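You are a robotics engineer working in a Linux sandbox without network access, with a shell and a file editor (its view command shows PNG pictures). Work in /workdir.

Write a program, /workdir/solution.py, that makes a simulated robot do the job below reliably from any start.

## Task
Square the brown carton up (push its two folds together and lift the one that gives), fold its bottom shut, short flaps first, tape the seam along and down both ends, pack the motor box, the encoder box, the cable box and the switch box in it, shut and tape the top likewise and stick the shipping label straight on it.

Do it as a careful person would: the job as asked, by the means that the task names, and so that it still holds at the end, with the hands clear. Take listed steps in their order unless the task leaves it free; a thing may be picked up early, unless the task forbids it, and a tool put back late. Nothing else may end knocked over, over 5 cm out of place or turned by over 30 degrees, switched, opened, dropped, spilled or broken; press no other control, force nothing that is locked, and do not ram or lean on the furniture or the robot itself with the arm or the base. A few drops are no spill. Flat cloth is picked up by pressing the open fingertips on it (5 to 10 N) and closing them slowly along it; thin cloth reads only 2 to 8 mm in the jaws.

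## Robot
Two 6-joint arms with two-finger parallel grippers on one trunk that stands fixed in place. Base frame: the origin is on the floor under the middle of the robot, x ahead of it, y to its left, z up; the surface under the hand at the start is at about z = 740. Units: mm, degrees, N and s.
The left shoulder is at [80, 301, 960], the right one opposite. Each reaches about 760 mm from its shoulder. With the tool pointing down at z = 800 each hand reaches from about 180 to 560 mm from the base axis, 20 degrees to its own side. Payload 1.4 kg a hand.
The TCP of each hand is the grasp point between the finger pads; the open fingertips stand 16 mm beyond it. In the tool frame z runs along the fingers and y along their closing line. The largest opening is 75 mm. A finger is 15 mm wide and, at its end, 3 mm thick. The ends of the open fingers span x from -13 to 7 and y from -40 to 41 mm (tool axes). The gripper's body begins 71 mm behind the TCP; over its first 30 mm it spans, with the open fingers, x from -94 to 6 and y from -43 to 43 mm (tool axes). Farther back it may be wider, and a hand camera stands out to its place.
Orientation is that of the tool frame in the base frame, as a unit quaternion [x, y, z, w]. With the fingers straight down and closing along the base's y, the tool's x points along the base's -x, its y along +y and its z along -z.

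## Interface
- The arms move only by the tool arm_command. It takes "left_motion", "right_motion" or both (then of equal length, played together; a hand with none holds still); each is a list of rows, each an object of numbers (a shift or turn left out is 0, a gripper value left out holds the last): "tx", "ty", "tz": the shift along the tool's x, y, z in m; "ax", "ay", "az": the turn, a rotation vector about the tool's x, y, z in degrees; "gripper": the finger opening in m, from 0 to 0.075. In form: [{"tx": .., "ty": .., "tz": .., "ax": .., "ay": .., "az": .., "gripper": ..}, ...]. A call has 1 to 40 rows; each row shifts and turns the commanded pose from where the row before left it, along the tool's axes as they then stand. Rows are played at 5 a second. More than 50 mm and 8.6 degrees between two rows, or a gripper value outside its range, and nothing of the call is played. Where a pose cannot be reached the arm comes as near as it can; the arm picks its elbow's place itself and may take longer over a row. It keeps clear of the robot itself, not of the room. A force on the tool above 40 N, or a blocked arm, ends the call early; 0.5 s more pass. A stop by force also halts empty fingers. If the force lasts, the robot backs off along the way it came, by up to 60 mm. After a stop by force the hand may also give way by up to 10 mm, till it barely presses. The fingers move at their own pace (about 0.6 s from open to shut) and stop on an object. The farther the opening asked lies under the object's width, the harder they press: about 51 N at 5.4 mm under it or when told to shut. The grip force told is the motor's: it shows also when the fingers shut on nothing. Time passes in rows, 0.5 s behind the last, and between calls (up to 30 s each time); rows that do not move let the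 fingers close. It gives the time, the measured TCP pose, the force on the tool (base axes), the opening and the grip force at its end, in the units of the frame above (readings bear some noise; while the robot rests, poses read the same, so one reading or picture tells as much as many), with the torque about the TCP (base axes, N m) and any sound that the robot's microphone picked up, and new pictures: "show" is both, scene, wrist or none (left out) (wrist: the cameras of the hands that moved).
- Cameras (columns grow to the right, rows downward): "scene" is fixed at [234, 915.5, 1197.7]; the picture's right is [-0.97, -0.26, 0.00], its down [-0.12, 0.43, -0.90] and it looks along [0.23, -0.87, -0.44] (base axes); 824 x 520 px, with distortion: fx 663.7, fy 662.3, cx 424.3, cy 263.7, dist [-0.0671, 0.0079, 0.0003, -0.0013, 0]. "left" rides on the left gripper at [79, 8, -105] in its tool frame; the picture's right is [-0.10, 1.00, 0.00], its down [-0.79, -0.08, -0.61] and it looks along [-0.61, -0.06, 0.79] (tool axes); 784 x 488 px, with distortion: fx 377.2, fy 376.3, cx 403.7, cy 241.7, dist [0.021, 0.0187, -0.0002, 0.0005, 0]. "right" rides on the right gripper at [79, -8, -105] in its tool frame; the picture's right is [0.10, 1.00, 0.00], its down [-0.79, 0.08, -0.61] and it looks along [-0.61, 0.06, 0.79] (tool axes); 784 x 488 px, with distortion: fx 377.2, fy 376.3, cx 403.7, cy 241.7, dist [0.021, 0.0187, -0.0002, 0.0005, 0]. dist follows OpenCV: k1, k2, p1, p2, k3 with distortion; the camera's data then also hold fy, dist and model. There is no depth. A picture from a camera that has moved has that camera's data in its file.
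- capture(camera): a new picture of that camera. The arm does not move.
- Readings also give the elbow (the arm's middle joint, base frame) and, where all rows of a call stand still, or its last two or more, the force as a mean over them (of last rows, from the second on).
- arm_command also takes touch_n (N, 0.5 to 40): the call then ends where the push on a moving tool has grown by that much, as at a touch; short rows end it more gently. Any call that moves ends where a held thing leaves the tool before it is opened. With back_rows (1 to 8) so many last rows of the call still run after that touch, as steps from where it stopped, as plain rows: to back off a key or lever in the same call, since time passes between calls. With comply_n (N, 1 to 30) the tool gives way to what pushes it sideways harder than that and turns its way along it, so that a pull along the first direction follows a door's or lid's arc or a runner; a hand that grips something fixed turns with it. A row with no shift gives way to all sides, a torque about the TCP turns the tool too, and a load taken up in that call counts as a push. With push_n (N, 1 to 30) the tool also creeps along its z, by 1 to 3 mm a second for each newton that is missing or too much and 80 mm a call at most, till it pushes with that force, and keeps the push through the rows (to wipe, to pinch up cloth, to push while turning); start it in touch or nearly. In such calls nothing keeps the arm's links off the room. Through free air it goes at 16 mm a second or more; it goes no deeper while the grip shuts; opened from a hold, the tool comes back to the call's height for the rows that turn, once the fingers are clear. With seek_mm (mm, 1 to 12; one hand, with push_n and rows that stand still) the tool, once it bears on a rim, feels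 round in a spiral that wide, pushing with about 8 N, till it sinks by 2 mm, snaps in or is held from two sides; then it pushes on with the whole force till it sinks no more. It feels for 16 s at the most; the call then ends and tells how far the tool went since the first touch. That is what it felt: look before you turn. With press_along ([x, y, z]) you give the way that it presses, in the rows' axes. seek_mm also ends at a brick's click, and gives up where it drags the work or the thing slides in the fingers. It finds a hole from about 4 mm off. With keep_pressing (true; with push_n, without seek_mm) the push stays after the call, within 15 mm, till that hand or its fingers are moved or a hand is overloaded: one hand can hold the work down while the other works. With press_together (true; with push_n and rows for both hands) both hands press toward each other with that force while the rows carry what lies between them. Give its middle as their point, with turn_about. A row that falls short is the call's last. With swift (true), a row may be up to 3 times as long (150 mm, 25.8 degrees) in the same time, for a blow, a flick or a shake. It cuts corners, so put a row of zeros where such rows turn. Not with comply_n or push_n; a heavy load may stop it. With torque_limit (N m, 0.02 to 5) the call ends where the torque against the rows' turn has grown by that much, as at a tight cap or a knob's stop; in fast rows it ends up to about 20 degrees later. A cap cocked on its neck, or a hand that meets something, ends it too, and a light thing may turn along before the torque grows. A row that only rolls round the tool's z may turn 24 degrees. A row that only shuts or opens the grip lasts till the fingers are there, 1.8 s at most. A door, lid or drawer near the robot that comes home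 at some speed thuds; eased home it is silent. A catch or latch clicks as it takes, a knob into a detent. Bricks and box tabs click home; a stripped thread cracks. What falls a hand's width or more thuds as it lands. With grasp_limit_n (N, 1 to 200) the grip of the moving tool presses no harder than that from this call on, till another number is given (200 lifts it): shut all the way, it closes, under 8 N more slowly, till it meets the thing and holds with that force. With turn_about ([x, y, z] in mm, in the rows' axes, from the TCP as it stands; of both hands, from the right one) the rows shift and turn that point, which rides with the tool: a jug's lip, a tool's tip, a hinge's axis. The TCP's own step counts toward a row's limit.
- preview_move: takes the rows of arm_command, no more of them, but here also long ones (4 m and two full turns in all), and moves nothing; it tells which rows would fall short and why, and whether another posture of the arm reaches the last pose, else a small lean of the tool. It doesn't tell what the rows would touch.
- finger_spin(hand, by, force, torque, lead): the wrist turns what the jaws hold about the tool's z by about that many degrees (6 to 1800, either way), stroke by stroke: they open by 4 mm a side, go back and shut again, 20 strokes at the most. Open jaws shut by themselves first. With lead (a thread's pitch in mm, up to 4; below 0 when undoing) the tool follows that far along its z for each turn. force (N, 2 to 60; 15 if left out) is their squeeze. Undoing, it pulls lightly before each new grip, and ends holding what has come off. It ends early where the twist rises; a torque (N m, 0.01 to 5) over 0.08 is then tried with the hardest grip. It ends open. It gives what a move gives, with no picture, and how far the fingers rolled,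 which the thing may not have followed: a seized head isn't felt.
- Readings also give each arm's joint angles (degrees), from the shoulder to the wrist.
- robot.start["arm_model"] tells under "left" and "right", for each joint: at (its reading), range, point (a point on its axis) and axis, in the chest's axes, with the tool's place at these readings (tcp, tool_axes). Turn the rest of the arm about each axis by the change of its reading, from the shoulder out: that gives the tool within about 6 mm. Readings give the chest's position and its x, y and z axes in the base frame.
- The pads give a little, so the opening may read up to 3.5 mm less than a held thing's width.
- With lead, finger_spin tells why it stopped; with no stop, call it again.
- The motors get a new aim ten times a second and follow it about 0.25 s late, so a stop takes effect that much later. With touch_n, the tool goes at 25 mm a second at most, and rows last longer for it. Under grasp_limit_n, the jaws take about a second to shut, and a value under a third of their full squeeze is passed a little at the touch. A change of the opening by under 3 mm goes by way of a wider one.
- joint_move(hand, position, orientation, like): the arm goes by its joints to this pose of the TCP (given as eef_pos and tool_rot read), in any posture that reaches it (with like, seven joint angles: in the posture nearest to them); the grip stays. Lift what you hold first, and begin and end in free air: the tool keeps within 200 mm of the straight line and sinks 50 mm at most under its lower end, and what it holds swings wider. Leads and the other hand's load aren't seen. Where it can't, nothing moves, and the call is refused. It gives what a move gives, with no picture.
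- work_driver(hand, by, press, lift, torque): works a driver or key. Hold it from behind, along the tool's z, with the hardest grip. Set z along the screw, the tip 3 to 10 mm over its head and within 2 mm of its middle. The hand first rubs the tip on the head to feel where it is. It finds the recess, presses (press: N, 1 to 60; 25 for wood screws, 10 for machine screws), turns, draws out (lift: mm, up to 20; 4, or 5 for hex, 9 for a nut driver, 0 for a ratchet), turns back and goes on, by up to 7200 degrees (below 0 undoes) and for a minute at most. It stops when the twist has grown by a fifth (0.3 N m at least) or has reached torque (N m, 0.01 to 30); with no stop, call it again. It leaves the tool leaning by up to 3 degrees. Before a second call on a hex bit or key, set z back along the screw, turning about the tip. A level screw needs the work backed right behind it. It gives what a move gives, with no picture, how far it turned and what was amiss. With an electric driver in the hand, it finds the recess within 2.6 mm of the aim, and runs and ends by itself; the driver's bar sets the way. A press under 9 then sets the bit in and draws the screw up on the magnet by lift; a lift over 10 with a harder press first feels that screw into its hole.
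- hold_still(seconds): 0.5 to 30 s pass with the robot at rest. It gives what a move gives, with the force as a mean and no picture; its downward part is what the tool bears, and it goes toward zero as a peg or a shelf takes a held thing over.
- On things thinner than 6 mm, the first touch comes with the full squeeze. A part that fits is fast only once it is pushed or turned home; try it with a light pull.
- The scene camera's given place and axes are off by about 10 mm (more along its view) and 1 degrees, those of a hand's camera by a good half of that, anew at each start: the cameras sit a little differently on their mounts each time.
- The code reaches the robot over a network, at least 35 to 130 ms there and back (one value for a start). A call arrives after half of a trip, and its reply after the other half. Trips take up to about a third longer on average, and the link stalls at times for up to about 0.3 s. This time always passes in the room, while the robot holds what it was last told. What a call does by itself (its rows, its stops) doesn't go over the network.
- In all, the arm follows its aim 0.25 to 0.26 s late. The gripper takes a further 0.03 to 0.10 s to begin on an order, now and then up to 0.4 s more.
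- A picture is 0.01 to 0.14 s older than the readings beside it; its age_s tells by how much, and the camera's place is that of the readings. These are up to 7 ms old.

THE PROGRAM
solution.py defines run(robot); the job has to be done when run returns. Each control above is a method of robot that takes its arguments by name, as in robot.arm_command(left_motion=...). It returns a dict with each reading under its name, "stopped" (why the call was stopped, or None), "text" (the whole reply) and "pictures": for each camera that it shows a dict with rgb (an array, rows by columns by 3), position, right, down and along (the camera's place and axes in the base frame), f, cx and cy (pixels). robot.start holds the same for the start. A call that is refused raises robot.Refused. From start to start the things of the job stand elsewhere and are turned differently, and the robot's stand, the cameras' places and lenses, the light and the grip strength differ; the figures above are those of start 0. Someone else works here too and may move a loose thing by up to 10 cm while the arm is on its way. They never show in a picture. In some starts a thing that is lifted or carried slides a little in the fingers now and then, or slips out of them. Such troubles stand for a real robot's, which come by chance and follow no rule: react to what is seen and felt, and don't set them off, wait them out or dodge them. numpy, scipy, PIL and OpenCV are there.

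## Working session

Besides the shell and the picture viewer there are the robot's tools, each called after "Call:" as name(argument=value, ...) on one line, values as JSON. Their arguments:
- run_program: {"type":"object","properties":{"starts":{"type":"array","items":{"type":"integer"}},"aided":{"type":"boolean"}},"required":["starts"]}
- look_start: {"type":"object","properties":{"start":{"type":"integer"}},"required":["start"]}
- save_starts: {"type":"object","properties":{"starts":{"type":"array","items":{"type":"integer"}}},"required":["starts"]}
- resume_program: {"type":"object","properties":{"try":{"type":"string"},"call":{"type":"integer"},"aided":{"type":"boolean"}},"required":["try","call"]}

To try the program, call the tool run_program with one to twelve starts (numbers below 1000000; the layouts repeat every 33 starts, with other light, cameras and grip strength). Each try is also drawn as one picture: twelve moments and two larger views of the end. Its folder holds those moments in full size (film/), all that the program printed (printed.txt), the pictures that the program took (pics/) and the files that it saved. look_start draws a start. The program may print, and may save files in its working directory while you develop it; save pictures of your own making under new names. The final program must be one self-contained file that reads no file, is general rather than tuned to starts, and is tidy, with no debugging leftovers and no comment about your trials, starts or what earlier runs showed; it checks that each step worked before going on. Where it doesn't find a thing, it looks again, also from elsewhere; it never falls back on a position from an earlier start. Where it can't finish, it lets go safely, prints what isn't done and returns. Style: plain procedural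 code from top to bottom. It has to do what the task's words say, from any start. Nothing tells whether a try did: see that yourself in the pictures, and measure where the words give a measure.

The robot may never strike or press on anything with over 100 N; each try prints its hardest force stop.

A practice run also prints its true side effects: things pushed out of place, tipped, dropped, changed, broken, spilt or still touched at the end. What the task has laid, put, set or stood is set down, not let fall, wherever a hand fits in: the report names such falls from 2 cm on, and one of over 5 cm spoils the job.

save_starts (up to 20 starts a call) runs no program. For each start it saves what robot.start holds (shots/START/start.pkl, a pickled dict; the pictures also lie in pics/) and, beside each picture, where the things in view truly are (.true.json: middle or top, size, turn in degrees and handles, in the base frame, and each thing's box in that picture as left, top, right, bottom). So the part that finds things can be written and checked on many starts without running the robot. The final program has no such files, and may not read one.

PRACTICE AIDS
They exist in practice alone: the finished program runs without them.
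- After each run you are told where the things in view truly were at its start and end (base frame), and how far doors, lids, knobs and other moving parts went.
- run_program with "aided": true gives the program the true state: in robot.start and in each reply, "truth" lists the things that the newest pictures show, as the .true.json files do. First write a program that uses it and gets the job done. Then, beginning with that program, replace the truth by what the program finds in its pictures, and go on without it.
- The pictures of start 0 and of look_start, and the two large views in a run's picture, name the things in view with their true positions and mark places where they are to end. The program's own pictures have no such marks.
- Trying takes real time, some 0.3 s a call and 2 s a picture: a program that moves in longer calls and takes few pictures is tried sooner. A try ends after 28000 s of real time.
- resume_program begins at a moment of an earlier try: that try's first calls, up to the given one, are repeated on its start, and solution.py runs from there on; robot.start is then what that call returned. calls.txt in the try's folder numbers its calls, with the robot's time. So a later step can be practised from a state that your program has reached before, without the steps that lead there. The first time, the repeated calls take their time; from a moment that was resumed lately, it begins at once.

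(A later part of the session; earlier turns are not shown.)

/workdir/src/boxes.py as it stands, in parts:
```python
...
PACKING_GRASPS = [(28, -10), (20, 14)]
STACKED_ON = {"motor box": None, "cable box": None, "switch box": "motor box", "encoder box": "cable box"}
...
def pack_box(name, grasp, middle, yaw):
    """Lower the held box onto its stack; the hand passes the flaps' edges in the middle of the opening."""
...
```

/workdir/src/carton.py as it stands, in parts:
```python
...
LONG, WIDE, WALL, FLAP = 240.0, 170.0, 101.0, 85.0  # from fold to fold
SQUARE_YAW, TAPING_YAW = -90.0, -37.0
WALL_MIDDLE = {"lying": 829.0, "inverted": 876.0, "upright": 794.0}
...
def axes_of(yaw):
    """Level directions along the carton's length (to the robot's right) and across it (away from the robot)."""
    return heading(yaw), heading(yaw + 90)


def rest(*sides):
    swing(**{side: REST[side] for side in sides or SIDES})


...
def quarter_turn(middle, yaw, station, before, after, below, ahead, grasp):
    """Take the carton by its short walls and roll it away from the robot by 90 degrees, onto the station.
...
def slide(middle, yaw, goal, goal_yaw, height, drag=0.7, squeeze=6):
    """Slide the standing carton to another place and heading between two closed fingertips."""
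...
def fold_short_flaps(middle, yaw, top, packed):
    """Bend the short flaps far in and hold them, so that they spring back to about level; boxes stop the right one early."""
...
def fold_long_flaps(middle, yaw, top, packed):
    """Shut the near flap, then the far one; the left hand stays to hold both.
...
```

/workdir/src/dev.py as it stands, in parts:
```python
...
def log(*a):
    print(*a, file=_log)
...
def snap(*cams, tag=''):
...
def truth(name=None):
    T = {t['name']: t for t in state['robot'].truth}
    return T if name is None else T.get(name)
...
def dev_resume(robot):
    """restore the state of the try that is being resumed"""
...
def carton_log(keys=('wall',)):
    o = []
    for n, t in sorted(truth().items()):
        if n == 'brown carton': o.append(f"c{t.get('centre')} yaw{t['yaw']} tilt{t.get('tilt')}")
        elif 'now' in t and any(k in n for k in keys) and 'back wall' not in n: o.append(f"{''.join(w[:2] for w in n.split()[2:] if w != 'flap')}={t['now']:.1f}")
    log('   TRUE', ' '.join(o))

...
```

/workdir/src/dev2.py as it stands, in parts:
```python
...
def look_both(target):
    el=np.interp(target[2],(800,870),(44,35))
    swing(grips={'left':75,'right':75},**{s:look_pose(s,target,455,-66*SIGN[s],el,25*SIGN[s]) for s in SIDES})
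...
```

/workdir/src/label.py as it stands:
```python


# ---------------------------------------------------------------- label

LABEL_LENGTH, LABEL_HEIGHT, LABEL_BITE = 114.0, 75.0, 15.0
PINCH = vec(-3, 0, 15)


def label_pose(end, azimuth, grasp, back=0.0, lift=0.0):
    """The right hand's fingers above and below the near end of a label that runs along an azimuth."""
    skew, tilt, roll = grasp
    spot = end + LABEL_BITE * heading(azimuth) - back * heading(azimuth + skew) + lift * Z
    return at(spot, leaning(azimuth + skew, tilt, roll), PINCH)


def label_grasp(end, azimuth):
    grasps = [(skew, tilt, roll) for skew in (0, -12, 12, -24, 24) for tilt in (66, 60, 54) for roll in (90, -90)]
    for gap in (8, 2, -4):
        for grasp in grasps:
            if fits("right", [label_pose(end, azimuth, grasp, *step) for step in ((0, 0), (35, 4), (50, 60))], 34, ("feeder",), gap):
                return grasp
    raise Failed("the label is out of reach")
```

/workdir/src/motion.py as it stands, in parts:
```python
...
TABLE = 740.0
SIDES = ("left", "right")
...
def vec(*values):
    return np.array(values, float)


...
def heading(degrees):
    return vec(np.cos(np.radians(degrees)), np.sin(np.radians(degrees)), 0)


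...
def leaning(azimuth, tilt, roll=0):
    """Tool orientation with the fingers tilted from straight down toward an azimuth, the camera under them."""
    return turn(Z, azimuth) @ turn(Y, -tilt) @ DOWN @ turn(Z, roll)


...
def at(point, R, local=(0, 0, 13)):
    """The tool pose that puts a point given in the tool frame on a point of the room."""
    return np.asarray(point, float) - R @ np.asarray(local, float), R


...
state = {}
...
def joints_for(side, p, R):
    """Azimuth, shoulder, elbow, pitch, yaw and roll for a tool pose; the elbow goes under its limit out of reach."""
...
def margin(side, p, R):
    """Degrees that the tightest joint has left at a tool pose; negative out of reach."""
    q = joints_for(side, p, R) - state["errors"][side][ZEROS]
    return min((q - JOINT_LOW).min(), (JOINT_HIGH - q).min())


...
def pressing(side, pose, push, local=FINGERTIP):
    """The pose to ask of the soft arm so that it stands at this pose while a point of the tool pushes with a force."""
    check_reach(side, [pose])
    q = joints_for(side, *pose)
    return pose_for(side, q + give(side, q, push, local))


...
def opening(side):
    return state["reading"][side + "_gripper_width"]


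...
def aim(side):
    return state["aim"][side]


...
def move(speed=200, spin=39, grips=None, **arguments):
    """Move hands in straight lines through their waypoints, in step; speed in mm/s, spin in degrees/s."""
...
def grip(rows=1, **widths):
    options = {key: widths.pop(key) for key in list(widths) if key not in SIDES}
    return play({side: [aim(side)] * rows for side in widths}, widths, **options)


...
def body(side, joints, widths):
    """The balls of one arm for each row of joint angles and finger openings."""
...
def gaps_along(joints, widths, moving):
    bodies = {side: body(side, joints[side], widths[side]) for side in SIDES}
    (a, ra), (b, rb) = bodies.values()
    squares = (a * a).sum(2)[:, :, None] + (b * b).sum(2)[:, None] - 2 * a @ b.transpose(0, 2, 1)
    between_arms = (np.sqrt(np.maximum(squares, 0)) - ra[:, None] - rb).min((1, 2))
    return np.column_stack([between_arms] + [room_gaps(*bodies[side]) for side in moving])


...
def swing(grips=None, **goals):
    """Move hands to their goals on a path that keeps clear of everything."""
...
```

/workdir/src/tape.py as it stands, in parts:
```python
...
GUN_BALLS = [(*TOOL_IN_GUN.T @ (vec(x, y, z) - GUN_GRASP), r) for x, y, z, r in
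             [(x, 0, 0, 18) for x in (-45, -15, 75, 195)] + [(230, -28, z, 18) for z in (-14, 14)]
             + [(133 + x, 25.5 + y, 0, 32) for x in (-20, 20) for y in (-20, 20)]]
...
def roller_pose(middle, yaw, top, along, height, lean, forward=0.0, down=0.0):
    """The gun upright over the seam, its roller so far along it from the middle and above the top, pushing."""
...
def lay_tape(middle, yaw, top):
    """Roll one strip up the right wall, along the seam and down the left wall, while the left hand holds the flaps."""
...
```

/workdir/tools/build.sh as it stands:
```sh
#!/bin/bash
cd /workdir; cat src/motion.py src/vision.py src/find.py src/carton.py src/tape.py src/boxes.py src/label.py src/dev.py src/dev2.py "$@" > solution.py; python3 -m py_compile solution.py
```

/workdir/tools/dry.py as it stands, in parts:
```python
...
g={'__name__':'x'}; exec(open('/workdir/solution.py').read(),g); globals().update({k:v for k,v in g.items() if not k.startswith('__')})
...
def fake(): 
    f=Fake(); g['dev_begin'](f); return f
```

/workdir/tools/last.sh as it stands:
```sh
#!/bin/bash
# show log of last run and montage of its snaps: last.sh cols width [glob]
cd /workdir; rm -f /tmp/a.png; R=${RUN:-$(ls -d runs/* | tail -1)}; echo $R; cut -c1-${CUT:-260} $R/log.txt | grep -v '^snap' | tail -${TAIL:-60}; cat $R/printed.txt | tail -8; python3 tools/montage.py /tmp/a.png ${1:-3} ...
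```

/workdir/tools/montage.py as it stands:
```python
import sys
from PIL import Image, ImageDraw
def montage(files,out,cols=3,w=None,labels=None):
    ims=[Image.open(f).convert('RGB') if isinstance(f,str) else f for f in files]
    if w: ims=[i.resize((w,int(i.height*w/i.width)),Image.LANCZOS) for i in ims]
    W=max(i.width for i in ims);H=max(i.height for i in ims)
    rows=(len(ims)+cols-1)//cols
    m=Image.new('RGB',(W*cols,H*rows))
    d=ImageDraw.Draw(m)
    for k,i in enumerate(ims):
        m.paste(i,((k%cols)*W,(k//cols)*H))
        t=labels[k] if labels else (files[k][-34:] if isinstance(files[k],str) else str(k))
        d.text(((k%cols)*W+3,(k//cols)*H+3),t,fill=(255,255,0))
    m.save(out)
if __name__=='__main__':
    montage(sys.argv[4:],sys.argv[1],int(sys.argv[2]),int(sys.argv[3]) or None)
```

View /tmp/a.png

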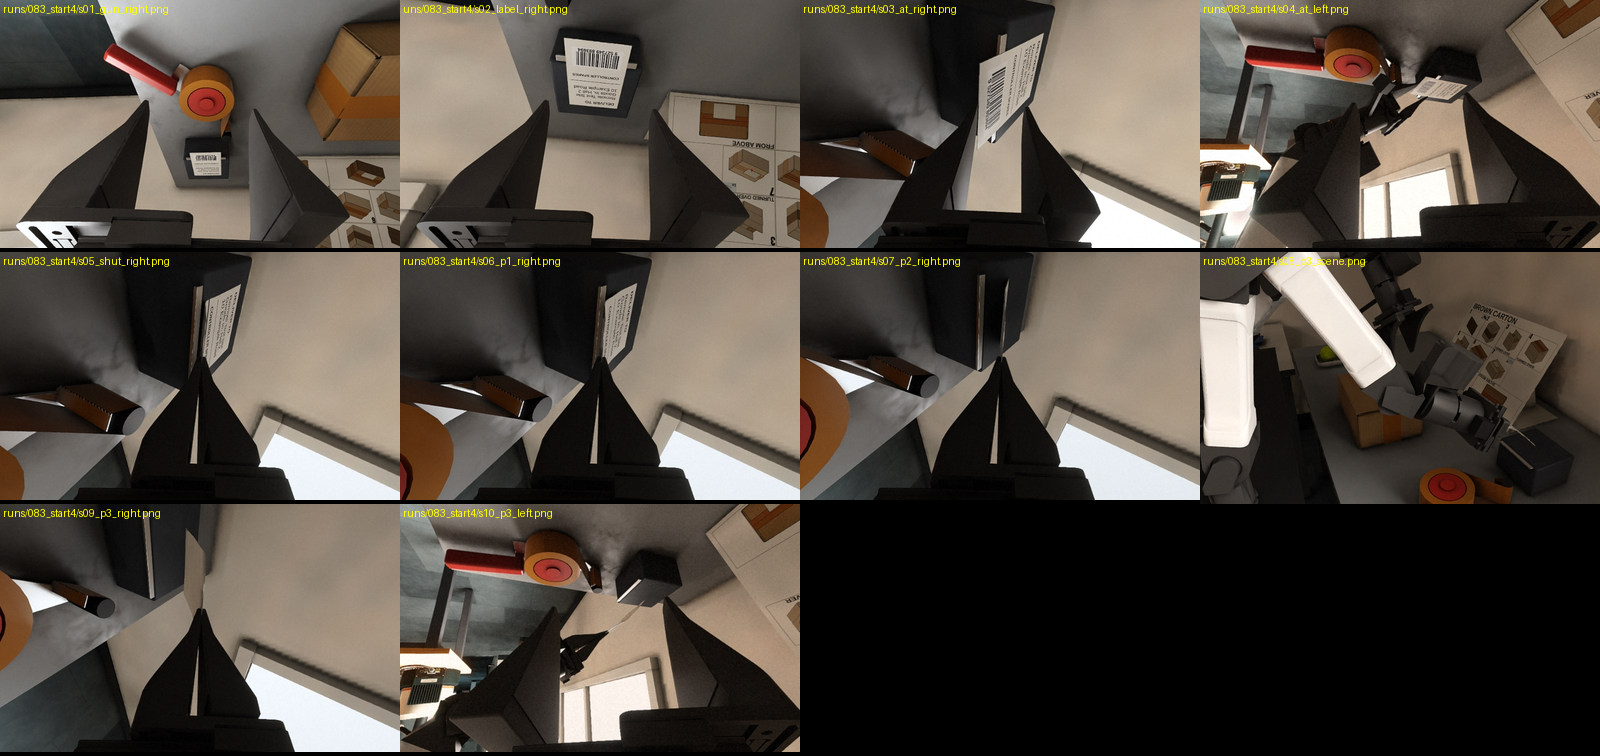

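```bash
cd /workdir; grep -o '"name": "goal[^}]*' start0/pics/*.true.json shots/0/pics/*.true.json 2>/dev/null | cut -c1-200 | head -5; cat >> src/label.py <<'E'


def wiping_pose(spot, yaw, push=0.0, drag=0.0):
    return pressing("left", at(spot, leaning(yaw, 30, 75), (-3, 0, 15)), drag * heading(yaw) - push * Z)


def stick_label(middle, yaw, roll):
    """Lay the label's free end on the near flap, hold it there, let go of the other end and wipe it all down."""
    u, v = axes_of(yaw)
    free_end = middle + (UPRIGHT_TOP - TABLE) * Z - 45 * v - LABEL_LENGTH / 2 * u

    def held(slope, lift=0.0, back=0.0):
        reach = (LABEL_LENGTH - LABEL_BITE - 1) * (np.cos(np.radians(slope)) * u + np.sin(np.radians(slope)) * Z)
        return at(free_end + reach + lift * Z + back * u, leaning(yaw + 180, 66, roll), PINCH)

    swing(right=held(38, 25), left=wiping_pose(free_end - 15 * u + 70 * Z, yaw), grips={"left": 0})
    dev('label_above',('scene','left'))
    move(speed=50, right=[held(38), held(28), held(18), held(8)])
    dev('label_down',('scene','left','right'))
    move(speed=60, left=[wiping_pose(free_end + 14 * u + 12 * Z, yaw), wiping_pose(free_end + 14 * u, yaw, 8)])
    move(speed=40, left=wiping_pose(free_end + 55 * u, yaw, 8, 4))
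    dev('label_pressed',('scene','right'))
    grip(2, right=10)
    dev('label_open',('scene','right'))
    move(speed=50, right=[held(8, 0, 25), held(8, 25, 60)])
    dev('label_free',('scene','right'))
    move(speed=40, left=wiping_pose(free_end + 110 * u, yaw, 8, 4))
    move(left=wiping_pose(free_end + 110 * u + 20 * Z, yaw))
    dev('label_wiped',('scene','right'))
E
sed -i 's/^SQUARE_YAW, TAPING_YAW = -90.0, -37.0/SQUARE_YAW, TAPING_YAW = -90.0, -35.0\nINVERTED_TOP, UPRIGHT_TOP = 930.0, 848.0/' src/carton.py
cat >> src/dev2.py <<'E'
def label_log():
    t=truth('shipping label'); log('   TRUE label',t and {k:v for k,v in t.items() if k not in('box','name','size')})
E
cat > exp/p23.py <<'E'
_dev=dev
def dev(tag,cams=('scene',)):
    snap(*cams[::-1],tag=tag); label_log()
def run(robot):
    dev_resume(robot); state['carried']['right']=[(-3,0,z,38) for z in (45,85)]
    rest('left')
    stick_label(vec(405.7,23,740),-91.3,90); state['carried']['right']=[]
    look_both(vec(405,23,800)); dev('end',('left','right')); carton_log()
E
tools/build.sh exp/p23.py; cat > /tmp/h1.py <<'E'
exec(open('/workdir/tools/off.py').read())
for roll in (90,-90):
  print(roll,[round(margin('right',*at(vec(360,y,z),leaning(90,66,roll),PINCH))) for y in (-20,-80) for z in (860,930)])
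for tilt in (15,30,45):
  for roll in (90,75,60,-60,-90): print(tilt,roll,[round(margin('left',*at(vec(x,y,848),leaning(-90,tilt,roll)))) for x in (330,390) for y in (80,-40)])
E
python3 /tmp/h1.py; tail -3 runs/083_start4/calls.txt | cut -c1-100
```

```text
90 [28, 28, 24, 24]
-90 [-15, -15, -35, -35]
15 90 [-24, -9, -30, -15]
15 75 [-7, 7, -13, 1]
15 60 [9, 23, 3, 16]
15 -60 [44, 38, 37, 29]
15 -90 [45, 40, 38, 31]
30 90 [-28, -10, -34, -17]
30 75 [-12, 6, -18, -1]
30 60 [5, 21, -1, 15]
30 -60 [55, 57, 48, 48]
30 -90 [56, 59, 49, 50]
45 90 [-32, -9, -37, -15]
45 75 [-15, 7, -21, 0]
45 60 [2, 22, -4, 16]
45 -60 [46, 53, 45, 51]
45 -90 [45, 52, 45, 50]
345 680.1 s capture
346 680.1 s capture
347 680.2 s capture
```

```bash
cd /workdir; sed -i 's/leaning(yaw, 30, 75)/leaning(yaw, 30, -90)/' src/label.py; tools/build.sh exp/p23.py
```

```text
(no output)
```

Call:
resume_program(try="083_start4", call=347, aided=true)

```text
start 4: the program ran to its end; ended at 707 s after 25 calls; force stops 0; side effects: none; picture: runs/084_start4/film.png
truly, at the start (base frame, mm): brown carton middle [430.0, 105.0, 742.0], turned -90.0 degrees; motor box middle [492.0, 329.0, 760.0], turned -51.0 degrees; brown carton inside top [385.0, 105.0, 828.0], turned -90.0 degrees; encoder box middle [512.0, 459.0, 757.0], turned -89.0 degrees; cable box middle [634.0, 184.0, 754.0], turned -118.0 degrees; switch box middle [625.0, 440.0, 755.0], turned 146.0 degrees; shipping label middle [625.0, -335.0, 815.0], turned -90.0 degrees; tennis ball middle [360.0, 500.0, 777.0], turned -90.0 degrees; brown carton back bottom flap middle [336.0, -65.0, 752.0], turned to 0.0 degrees (shut 90.0, open 0.0); brown carton right bottom flap middle [340.0, -100.0, 745.0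], turned to -0.0 degrees (shut 90.0, open 0.0); white dish middle [360.0, 500.0, 751.0], turned -90.0 degrees; brown carton back wall middle [430.0, -65.0, 752.0], turned to 178.0 degrees (shut 90.0, open 0.0); brown carton front bottom flap middle [336.0, 105.0, 742.0], turned to 0.0 degrees (shut 90.0, open 0.0); brown carton right wall middle [430.0, -100.0, 745.0], turned to 2.0 degrees (shut 90.0, open 0.0); blue shorts middle [26.0, 643.0, 766.0], its own corners (two of the hem, then the upper outer ends) [[76.0, 628.0, 741.0], [-6.0, 598.0, 741.0], [-17.0, 655.0, 761.0], [-9.0, 674.0, 741.0]], the middle of its top edge [-56.0, 623.0, 759.0], 28% lying open; brown carton left bottom flap middle [340.0, 140.0, 749.0], turned to 0.0 degrees (shut 90.0, open 0.0)
truly, at the end (base frame, mm): brown carton middle [489.0, -20.0, 792.0], turned -87.0 degrees; motor box middle [366.0, -69.0, 767.0], turned -87.0 degrees; shipping label middle [355.0, -17.0, 846.0], turned 3.0 degrees; brown carton right top flap middle [406.0, -104.0, 839.0], turned to 89.9 degrees (shut 90.0, open 0.0); brown carton back top flap middle [359.0, -29.0, 843.0], turned to 90.1 degrees (shut 90.0, open 0.0); brown carton right wall middle [409.0, -147.0, 792.0], turned to 89.0 degrees (shut 90.0, open 0.0); brown carton left top flap middle [399.0, 53.0, 838.0], turned to 90.9 degrees (shut 90.0, open 0.0); brown carton back wall middle [316.0, -31.0, 792.0], turned to 91.0 degrees (shut 90.0, open 0.0); brown carton front top flap middle [446.0, -22.0, 843.0], turned to 90.2 degrees (shut 90.0, open 0.0); brown carton left wall middle [397.0, 96.0, 792.0], turned to 89.0 degrees (shut 90.0, open 0.0); red tape gun middle [392.0, -356.0, 769.0], turned 10.0 degrees; brown carton left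 bottom flap middle [399.0, 53.0, 745.0], turned to 89.7 degrees (shut 90.0, open 0.0); tennis ball middle [360.0, 500.0, 777.0], turned -90.0 degrees; white dish middle [360.0, 500.0, 751.0], turned -90.0 degrees
truly, parts that move: brown carton back bottom flap turns from 90 (shut) to 0 (open) degrees: 0 at the start, 0 to 90 on the way, 90 at the end; brown carton right bottom flap turns from 90 (shut) to 0 (open) degrees: -0 at the start, -0 to 89.7 on the way, 89.7 at the end; brown carton back wall turns from 90 (shut) to 0 (open) degrees: 178 at the start, 91 to 178 on the way, 91 at the end; brown carton front bottom flap turns from 90 (shut) to 0 (open) degrees: 0 at the start, 0 to 0 on the way, 0 at the end; brown carton right wall turns from 90 (shut) to 0 (open) degrees: 2 at the start, 2 to 89 on the way, 89 at the end; brown carton left bottom flap turns from 90 (shut) to 0 (open) degrees: 0 at the start, 0 to 89.8 on the way, 89.7 at the end; brown carton left top flap turns from 90 (shut) to 0 (open) degrees: 91 at the start, 90.9 to 91 on the way, 90.9 at the end; brown carton back top flap turns from 90 (shut) to 0 (open) degrees: 90.2 at the start, 90.1 to 90.2 on the way, 90.1 at the end
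```

```bash
cd /workdir; CUT=200 TAIL=45 tools/last.sh 4 400
```

```text
runs/084_start4
resumed /workdir/runs/083_start4/states.pkl 344
#345 t=683.8 rt=6  L[ 293.1  329.1 1041.6] e[ 3.1 -0.9  1.6] F[ 0.2 -1.4 -0.7] w74.5 
   PLAN stick_label 0.4s gap -9 arms ends 27 r:feeder, -9 arms
#346 t=687.6 rt=13  L[360.7 104.7 930.2] e[ 1.2  1.1 -0.8] F[0.1 0.7 0.7] w0.0 R[355.6  -9.6 940. ] e[-1.4  0.2  0.6] F[-2.8 -1.5 -1.1] w0.0 
   TRUE label {'centre': [361.0, 47.0, 905.0], 'yaw': -2.0, 'tilt': 39, 'foot_top_z': [871.0, 938.0]}
#349 t=690.1 rt=21  R[356.9 -28.6 870.1] e[0.5 1.1 2.3] F[-2.  -0.6  1.2] w0.0 
   TRUE label {'centre': [361.0, 38.0, 857.0], 'yaw': -2.0, 'tilt': 9, 'foot_top_z': [845.0, 869.0]}
#353 t=693.0 rt=33  L[356.   80.5 857.5] e[ 3.9 -9.6 20.5] F[ 2.1  2.4 10.7] w0.0 
#354 t=695.1 rt=40  L[356.7  43.5 858.9] e[ 4.   9.3 17. ] F[-0.7  4.2  9. ] w0.0 
   TRUE label {'centre': [360.0, 34.0, 854.0], 'yaw': -2.0, 'tilt': 1, 'foot_top_z': [845.0, 863.0]}
#357 t=696.7 rt=48  R[356.3 -30.4 867. ] e[-0.2 -0.8 -0.8] F[ 0.9 -0.6  0.7] w10.1 
   TRUE label {'centre': [360.0, 34.0, 853.0], 'yaw': -2.0, 'tilt': 0, 'foot_top_z': [845.0, 861.0]}
#360 t=699.0 rt=55  R[352.9 -89.  890. ] e[-2.2  0.6 -2.7] F[-0.3  0.6 -1.5] w10.1 
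   TRUE label {'centre': [360.0, 32.0, 846.0], 'yaw': -2.0, 'tilt': 0, 'foot_top_z': [845.0, 847.0]}
#363 t=701.2 rt=63  L[353.  -19.9 858.1] e[ 2.3 -0.3 19.5] F[-1.9  4.3  4.6] w0.0 
#364 t=702.1 rt=64  L[354.  -19.9 874.9] e[-2.7  1.5 -6.1] F[ 1.3 -0.6 -2.1] w0.0 
   TRUE label {'centre': [355.0, -17.0, 846.0], 'yaw': 3.0, 'tilt': 0, 'foot_top_z': [845.0, 847.0]}
#367 t=706.8 rt=72  L[ 302.3  218.2 1038.3] e[ 2.7 -2.4  1.5] F[ 0.8 -0.6  0.5] w75.1 R[ 296.6 -174.7 1035.8] e[-3.  -0.1 -1. ] F[0.7 0.7 0.1] w75.1 
   TRUE label {'centre': [355.0, -17.0, 846.0], 'yaw': 3.0, 'tilt': 0, 'foot_top_z': [845.0, 847.0]}
   TRUE c[489.0, -20.0, 792.0] yaw-87.0 tilt90 lewa=89.0 riwa=89.0
```

View /tmp/a.png

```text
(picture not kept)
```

```bash
cd /workdir
cat exp/p3.py exp/p7.py | head -70; cat exp/p16.py exp/p17.py exp/p18.py | head -80; cat /tmp/d5.py | head -40
```

```text
def true_gun():
    g=truth('red tape gun'); return vec(*g['handles'][0][:2],TABLE), g['yaw']
def run(robot):
    global FLAPS
    dev_resume(robot); FLAPS=True
    station=vec(400,0,TABLE); ts=vec(400,-45,TABLE)
    u,v=axes_of(-40)
    move(speed=80,**{s:[shifted(measured(s),-22*SIGN[s]*u),shifted(measured(s),-38*SIGN[s]*u+45*vec(-.8,0,1))] for s in SIDES})
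    m,yaw=true_place('inverted',ts); log(m,yaw)
    h,gy=true_gun(); log(h,gy)
    goal=vec(400,-375,TABLE)-turn(Z,55)@vec(94,18,0)
    shift_gun(h,gy,goal,55); dev('gun'); gun_log()
    fold_long_flaps(m,yaw,930); dev('held',('scene','left','right'))
def run(robot):
    global FLAPS,SHOW,dev
    dev_resume(robot); FLAPS=True; SHOW=('held','tape_half','tape_top','tape_steady','tape_edge','tape_wall','tape_end','tape_cut')
    state.setdefault('carried',{s:[] for s in SIDES}); state['room']={'feeder':(vec(651,-335,0),-90,60,60,818)}
    ts=vec(405,-50,TABLE)
    m,yaw=note(vec(385.9,-4,TABLE),-92,'inverted',False); state['room']['carton']=(m,yaw,124,89,1012)
    slide(m,yaw,ts,TAPING_YAW,890); state['room']['carton']=(ts,TAPING_YAW,124,89,1012)
    m,yaw=true_place('inverted',ts); log(m,yaw)
    h,gy=true_gun(); log(h,gy)
    goal=vec(400,-345,TABLE)-turn(Z,55)@vec(94,18,0)
    shift_gun(h,gy,goal,55); snap('right',tag='gun'); gun_log(); h,gy=true_gun()
    fold_long_flaps(m,yaw,930); dev('held')
    m,yaw=true_place('inverted'); log(m,yaw)

    d0=dev
    def dev(tag):
        d0(tag)
        if tag.startswith('tape'): roller_log(m,yaw,930)
    take_gun(h,gy)
    lay_tape(m,yaw,930)
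    lay_gun_down(h,gy)
    m,yaw=true_place('inverted',m); log(m,yaw); gun_log()
def run(robot):
    global SHOW,FLAPS
    dev_load(robot,'068_start4',229); state['robot'].quiet=True; FLAPS=True; SHOW=('short','slid','near70','near90','far80')
    m,yaw=state['room']['carton'][:2]
    pack_box('encoder box',m,yaw)
    sq=vec(400,20,TABLE); ts=vec(425,0,TABLE)
    slide(m,yaw,sq,-90,822,1.5,9); note(sq,-90,'upright')
    m,yaw=true_place('upright',sq); log(m,yaw)
    state['robot'].quiet=False
    fold_short_flaps(m,yaw,848,130); dev('short')
    slide(m,yaw,ts,-42,822,1.5,9); note(ts,-42,'upright')
    m,yaw=true_place('upright',ts); log(m,yaw)
    fold_long_flaps(m,yaw,848); dev('short')
def run(robot):
    global SHOW,FLAPS
    dev_resume(robot); state['robot'].quiet=True; FLAPS=True; SHOW=()
    note_gun(vec(351,-445,TABLE),49)
    m,yaw=state['room']['carton'][:2]
    sq=vec(400,20,TABLE); ts=vec(425,0,TABLE)
    slide(m,yaw,ts,-42,822); note(ts,-42,'upright')
    m,yaw=true_place('upright',ts); log(m,yaw)
    def see():
        swing(left=view_pose('left',vec(520,300,750),400,0,56),grips={'left':75}); snap('left',tag='boxes'); true_boxes()
    swing(right=(vec(200,-520,1000),leaning(-40,25)))
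    for n in STACKED_ON:
        for k in range(4):
            see(); g=packing_grasp(n,*state['room'][n][:2]); log('PACK',n,g)
            if g: break
            log(bring_nearer(n,lambda p:p[1]>250),state['room'][n])
        pick_box(n,*g); state['robot'].quiet=False
        pack_box(n,g[1],m,yaw); state['robot'].quiet=True
    swing(left=view_pose('left',m+10*Z,380,-42,70),grips={'left':75}); snap('left',tag='inside'); true_boxes(); carton_log(('xx',))
def run(robot):
    global SHOW,FLAPS
    dev_resume(robot); state['robot'].quiet=True; FLAPS=True; SHOW=('short','pre','near90','far80')
    m,yaw=state['room']['carton'][:2]
    sq=vec(400,20,TABLE); ts=vec(425,0,TABLE)
    slide(m,yaw,sq,-90,822,1.5,9); note(sq,-90,'upright')
    m,yaw=true_place('upright',sq); log(m,yaw); true_boxes()
    fold_short_flaps(m,yaw,848,True); dev('short')
    slide(m,yaw,ts,-42,822,1.5,9); note(ts,-42,'upright')
    m,yaw=true_place('upright',ts); log(m,yaw)
    state['robot'].quiet=False
    fold_long_flaps(m,yaw,848,True); dev('short')
exec(open('/workdir/tools/dry.py').read())
g['log']=lambda *a:None
rec={}; tag=['']
_p=g['play']
def play2(paths,grips=None,**o):
    sw=sys._getframe(1).f_code.co_name=='swing'; n=1 if sw else len(next(iter(paths.values())))
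    J={s:np.array([joints_for(s,*p) for p in (paths[s][-n:] if s in paths else [aim(s)]*n)]) for s in SIDES}
    W={s:np.full(n,(grips or {}).get(s,opening(s))) for s in SIDES}
    keep=state['room']; state['room']={}
    for s in paths:
        G=gaps_along(J,W,[s]).min(0); m=min(margin(s,*p) for p in paths[s][-n:]); k=tag[0]+' '+s[0]; rec[k]=np.minimum(rec.get(k,999),[m,*G])
    state['room']=keep
    return _p(paths,grips,**o)
g['play']=play2; g['check_reach']=lambda *a:None; g['pressing']=lambda s,p,*a:p
def T(t): tag[0]=t
for ts,yaw in (((435,-10),-35),((435,10),-35),((410,0),-42),((400,10),-45)):
    f=fake(); ts=vec(*ts,TABLE); room=state['room']; room.clear(); rec.clear(); print(ts,yaw)
    room['carton']=(ts,yaw,124,89,930)
    for gr in PACKING_GRASPS:
      for n in STACKED_ON: T(f'pack{gr[0]}'); rest(); pack_box(n,gr,ts,yaw)
    T('short'); room.clear(); fold_short_flaps(vec(400,20,TABLE),-90,848,True)
    for top in (930,848):
        room['carton']=(ts,yaw,124,89,top+82); T('');rest()
        T(f'long{top}'); fold_long_flaps(ts,yaw,top,top<900); room['carton']=(ts,yaw,124,89,top)
    print('  '.join(f'{k}: margin {v[0]:.0f} arms {v[1]:.0f} plat {v[3]:.0f}\n' for k,v in rec.items()))
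```

```bash
cd /workdir; cat tools/dry.py; cat > /tmp/k1.py <<'E'
exec(open('/workdir/tools/dry.py').read())
g['log']=lambda *a:None; g['dev']=lambda *a:None
rec={}; tag=['']; low=[]
_p=g['play']
def play2(paths,grips=None,**o):
    sw=sys._getframe(1).f_code.co_name=='swing'; n=1 if sw else len(next(iter(paths.values())))
    J={s:np.array([joints_for(s,*p) for p in (paths[s][-n:] if s in paths else [aim(s)]*n)]) for s in SIDES}
    W={s:np.full(n,(grips or {}).get(s,opening(s))) for s in SIDES}
    keep=state['room']; state['room']={}
    for s in paths:
        G=gaps_along(J,W,[s]).min(0); m=min(margin(s,*p) for p in paths[s][-n:]); k=tag[0]+' '+s[0]; rec[k]=np.minimum(rec.get(k,999),[m,*G])
        P,r=body(s,J[s],W[s]); B=np.c_[P.reshape(-1,3),np.tile(r,n)]; B=B[B[:,2]-B[:,3]<812]
        if len(B): low.append((k,B))
    state['room']=keep
    return _p(paths,grips,**o)
g['play']=play2; g['check_reach']=lambda *a:None; g['pressing']=lambda s,p,*a:p
def T(t): tag[0]=t
f=fake(); room=state['room']; sq=vec(400,20,TABLE); ts=vec(435,-10,TABLE)
for st,yaw in ((sq,-90),(sq,-75),(sq,-60),(ts,-35)):
    for gr in PACKING_GRASPS:
      for n in STACKED_ON: T(''); rest(); T(f'pack{yaw} {gr[0]}'); pack_box(n,gr,st,yaw)
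low.clear()
T('turn'); quarter_turn(sq,-90,sq,'lying','inverted',89,136,(0,20)); quarter_turn(sq,-90,sq,'inverted','lying',136,89,(-20,0)); quarter_turn(sq,-90,sq,'lying','upright',89,54,(-30,25))
T('slide'); slide(sq,-90,ts,-35,812); T('short'); fold_short_flaps(sq,-90,848,True); T('long'); fold_long_flaps(ts,-35,848,True)
T(''); state['carried']['right']=GUN_BALLS; swing(right=roller_pose(ts,-35,848,-185,40,0)); T('tape'); lay_tape(ts,-35,848)
print(''.join(f'{k}: margin {v[0]:.0f} arms {v[1]:.0f} plat {v[3]:.0f}\n' for k,v in rec.items() if k[0]!=' '))
for h in (790,808):
  for k in sorted({k for k,_ in low}):
    B=np.concatenate([b for kk,b in low if kk==k]); B=B[B[:,2]-B[:,3]<h]
    if len(B): print(h,k,'x',(B[:,0]-B[:,3]).min().round(),(B[:,0]+B[:,3]).max().round(),'y',(B[:,1]-B[:,3]).min().round(),(B[:,1]+B[:,3]).max().round(),'z',(B[:,2]-B[:,3]).min().round())
E
python3 /tmp/k1.py
```

```text
"""dry run of solution.py with a fake robot: reports low margins and row-limit errors"""
import sys,pickle,numpy as np,os
os.chdir('/tmp'); 
g={'__name__':'x'}; exec(open('/workdir/solution.py').read(),g); globals().update({k:v for k,v in g.items() if not k.startswith('__')})
class Fake:
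    Refused=Exception
    def __init__(s):
        s.start=pickle.load(open('/workdir/shots/4/start.pkl','rb')); s.r=dict(s.start); s.t=0
        s.P={d:(np.array(s.r[d+'_eef_pos']),Rotation.from_quat(s.r[d+'_tool_rot']).as_matrix()) for d in SIDES}; s.trace=[]
    def out(s):
        for d in SIDES:
            p,R=s.P[d]; q=joints_for(d,p,R); sg=SIGN[d]
            s.r.update({d+'_eef_pos':list(p),d+'_tool_rot':list(Rotation.from_matrix(R).as_quat()),d+'_joint angles':[-sg*q[0],q[1],0,q[2],q[3],90+sg*q[4],-sg*q[5]]})
        s.r.update(time=round(s.t,1),stopped=None,text=''); return dict(s.r)
    def arm_command(s,**k):
        n=0
        for d in SIDES:
            for r in k.get(d+'_motion',[]):
                p,R=s.P[d]; t=np.array([r['tx'],r['ty'],r['tz']])*1000; a=np.array([r['ax'],r['ay'],r['az']])
                if np.linalg.norm(t)>50 or np.linalg.norm(a)>8.6: print('ROW TOO LONG',d,t,a,p)
                s.P[d]=(p+R@t,R@from_rotvec(a))
                if 'gripper' in r: s.r[d+'_gripper_width']=r['gripper']*1000
            n=max(n,len(k.get(d+'_motion',[])))
        s.t+=n*0.2+0.6; return s.out()
    def hold_still(s,seconds): s.t+=seconds; return s.out()
g['log']=lambda *a: print(*a) if not str(a[0]).startswith('#') else None
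g['dev']=lambda *a,**k: None
def fake(): 
    f=Fake(); g['dev_begin'](f); return fTraceback (most recent call last):
  File "/tmp/k1.py", line 18, in <module>
    f=fake(); room=state['room']; sq=vec(400,20,TABLE); ts=vec(435,-10,TABLE)
  File "<string>", line 29, in fake
KeyError: 'dev_begin'
```

```bash
cd /workdir; sed -i "s/f=Fake(); g\['dev_begin'\](f); return f/f=Fake(); g['begin'](f); return f/" tools/dry.py; python3 /tmp/k1.py
```

```text
pack-90 28 l: margin 28 arms 205 plat 72
pack-90 20 l: margin 18 arms 204 plat 71
pack-75 28 l: margin 36 arms 207 plat 73
pack-75 20 l: margin 24 arms 206 plat 73
pack-60 28 l: margin 41 arms 213 plat 75
pack-60 20 l: margin 28 arms 214 plat 74
pack-35 28 l: margin 36 arms 217 plat 68
pack-35 20 l: margin 19 arms 218 plat 67
turn l: margin 7 arms 246 plat 68
turn r: margin 15 arms 246 plat 63
slide l: margin 21 arms 233 plat 33
slide r: margin 14 arms 233 plat 48
short l: margin 20 arms 33 plat 88
short r: margin 23 arms 33 plat 89
long l: margin 17 arms 11 plat 73
long r: margin 49 arms 9 plat 91
tape r: margin 33 arms 25 plat 10
tape l: margin 34 arms 22 plat 80

790 short l x 390.0 410.0 y 98.0 118.0 z 790.0
790 tape r x 263.0 605.0 y -140.0 122.0 z 773.0
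790 turn l x 381.0 480.0 y 176.0 283.0 z 785.0
790 turn r x 381.0 480.0 y -243.0 -136.0 z 785.0
808 short l x 386.0 414.0 y 84.0 125.0 z 790.0
808 slide l x 300.0 414.0 y 58.0 188.0 z 807.0
808 tape r x 237.0 610.0 y -142.0 140.0 z 773.0
808 turn l x 330.0 490.0 y 147.0 323.0 z 785.0
808 turn r x 330.0 490.0 y -283.0 -107.0 z 785.0
```

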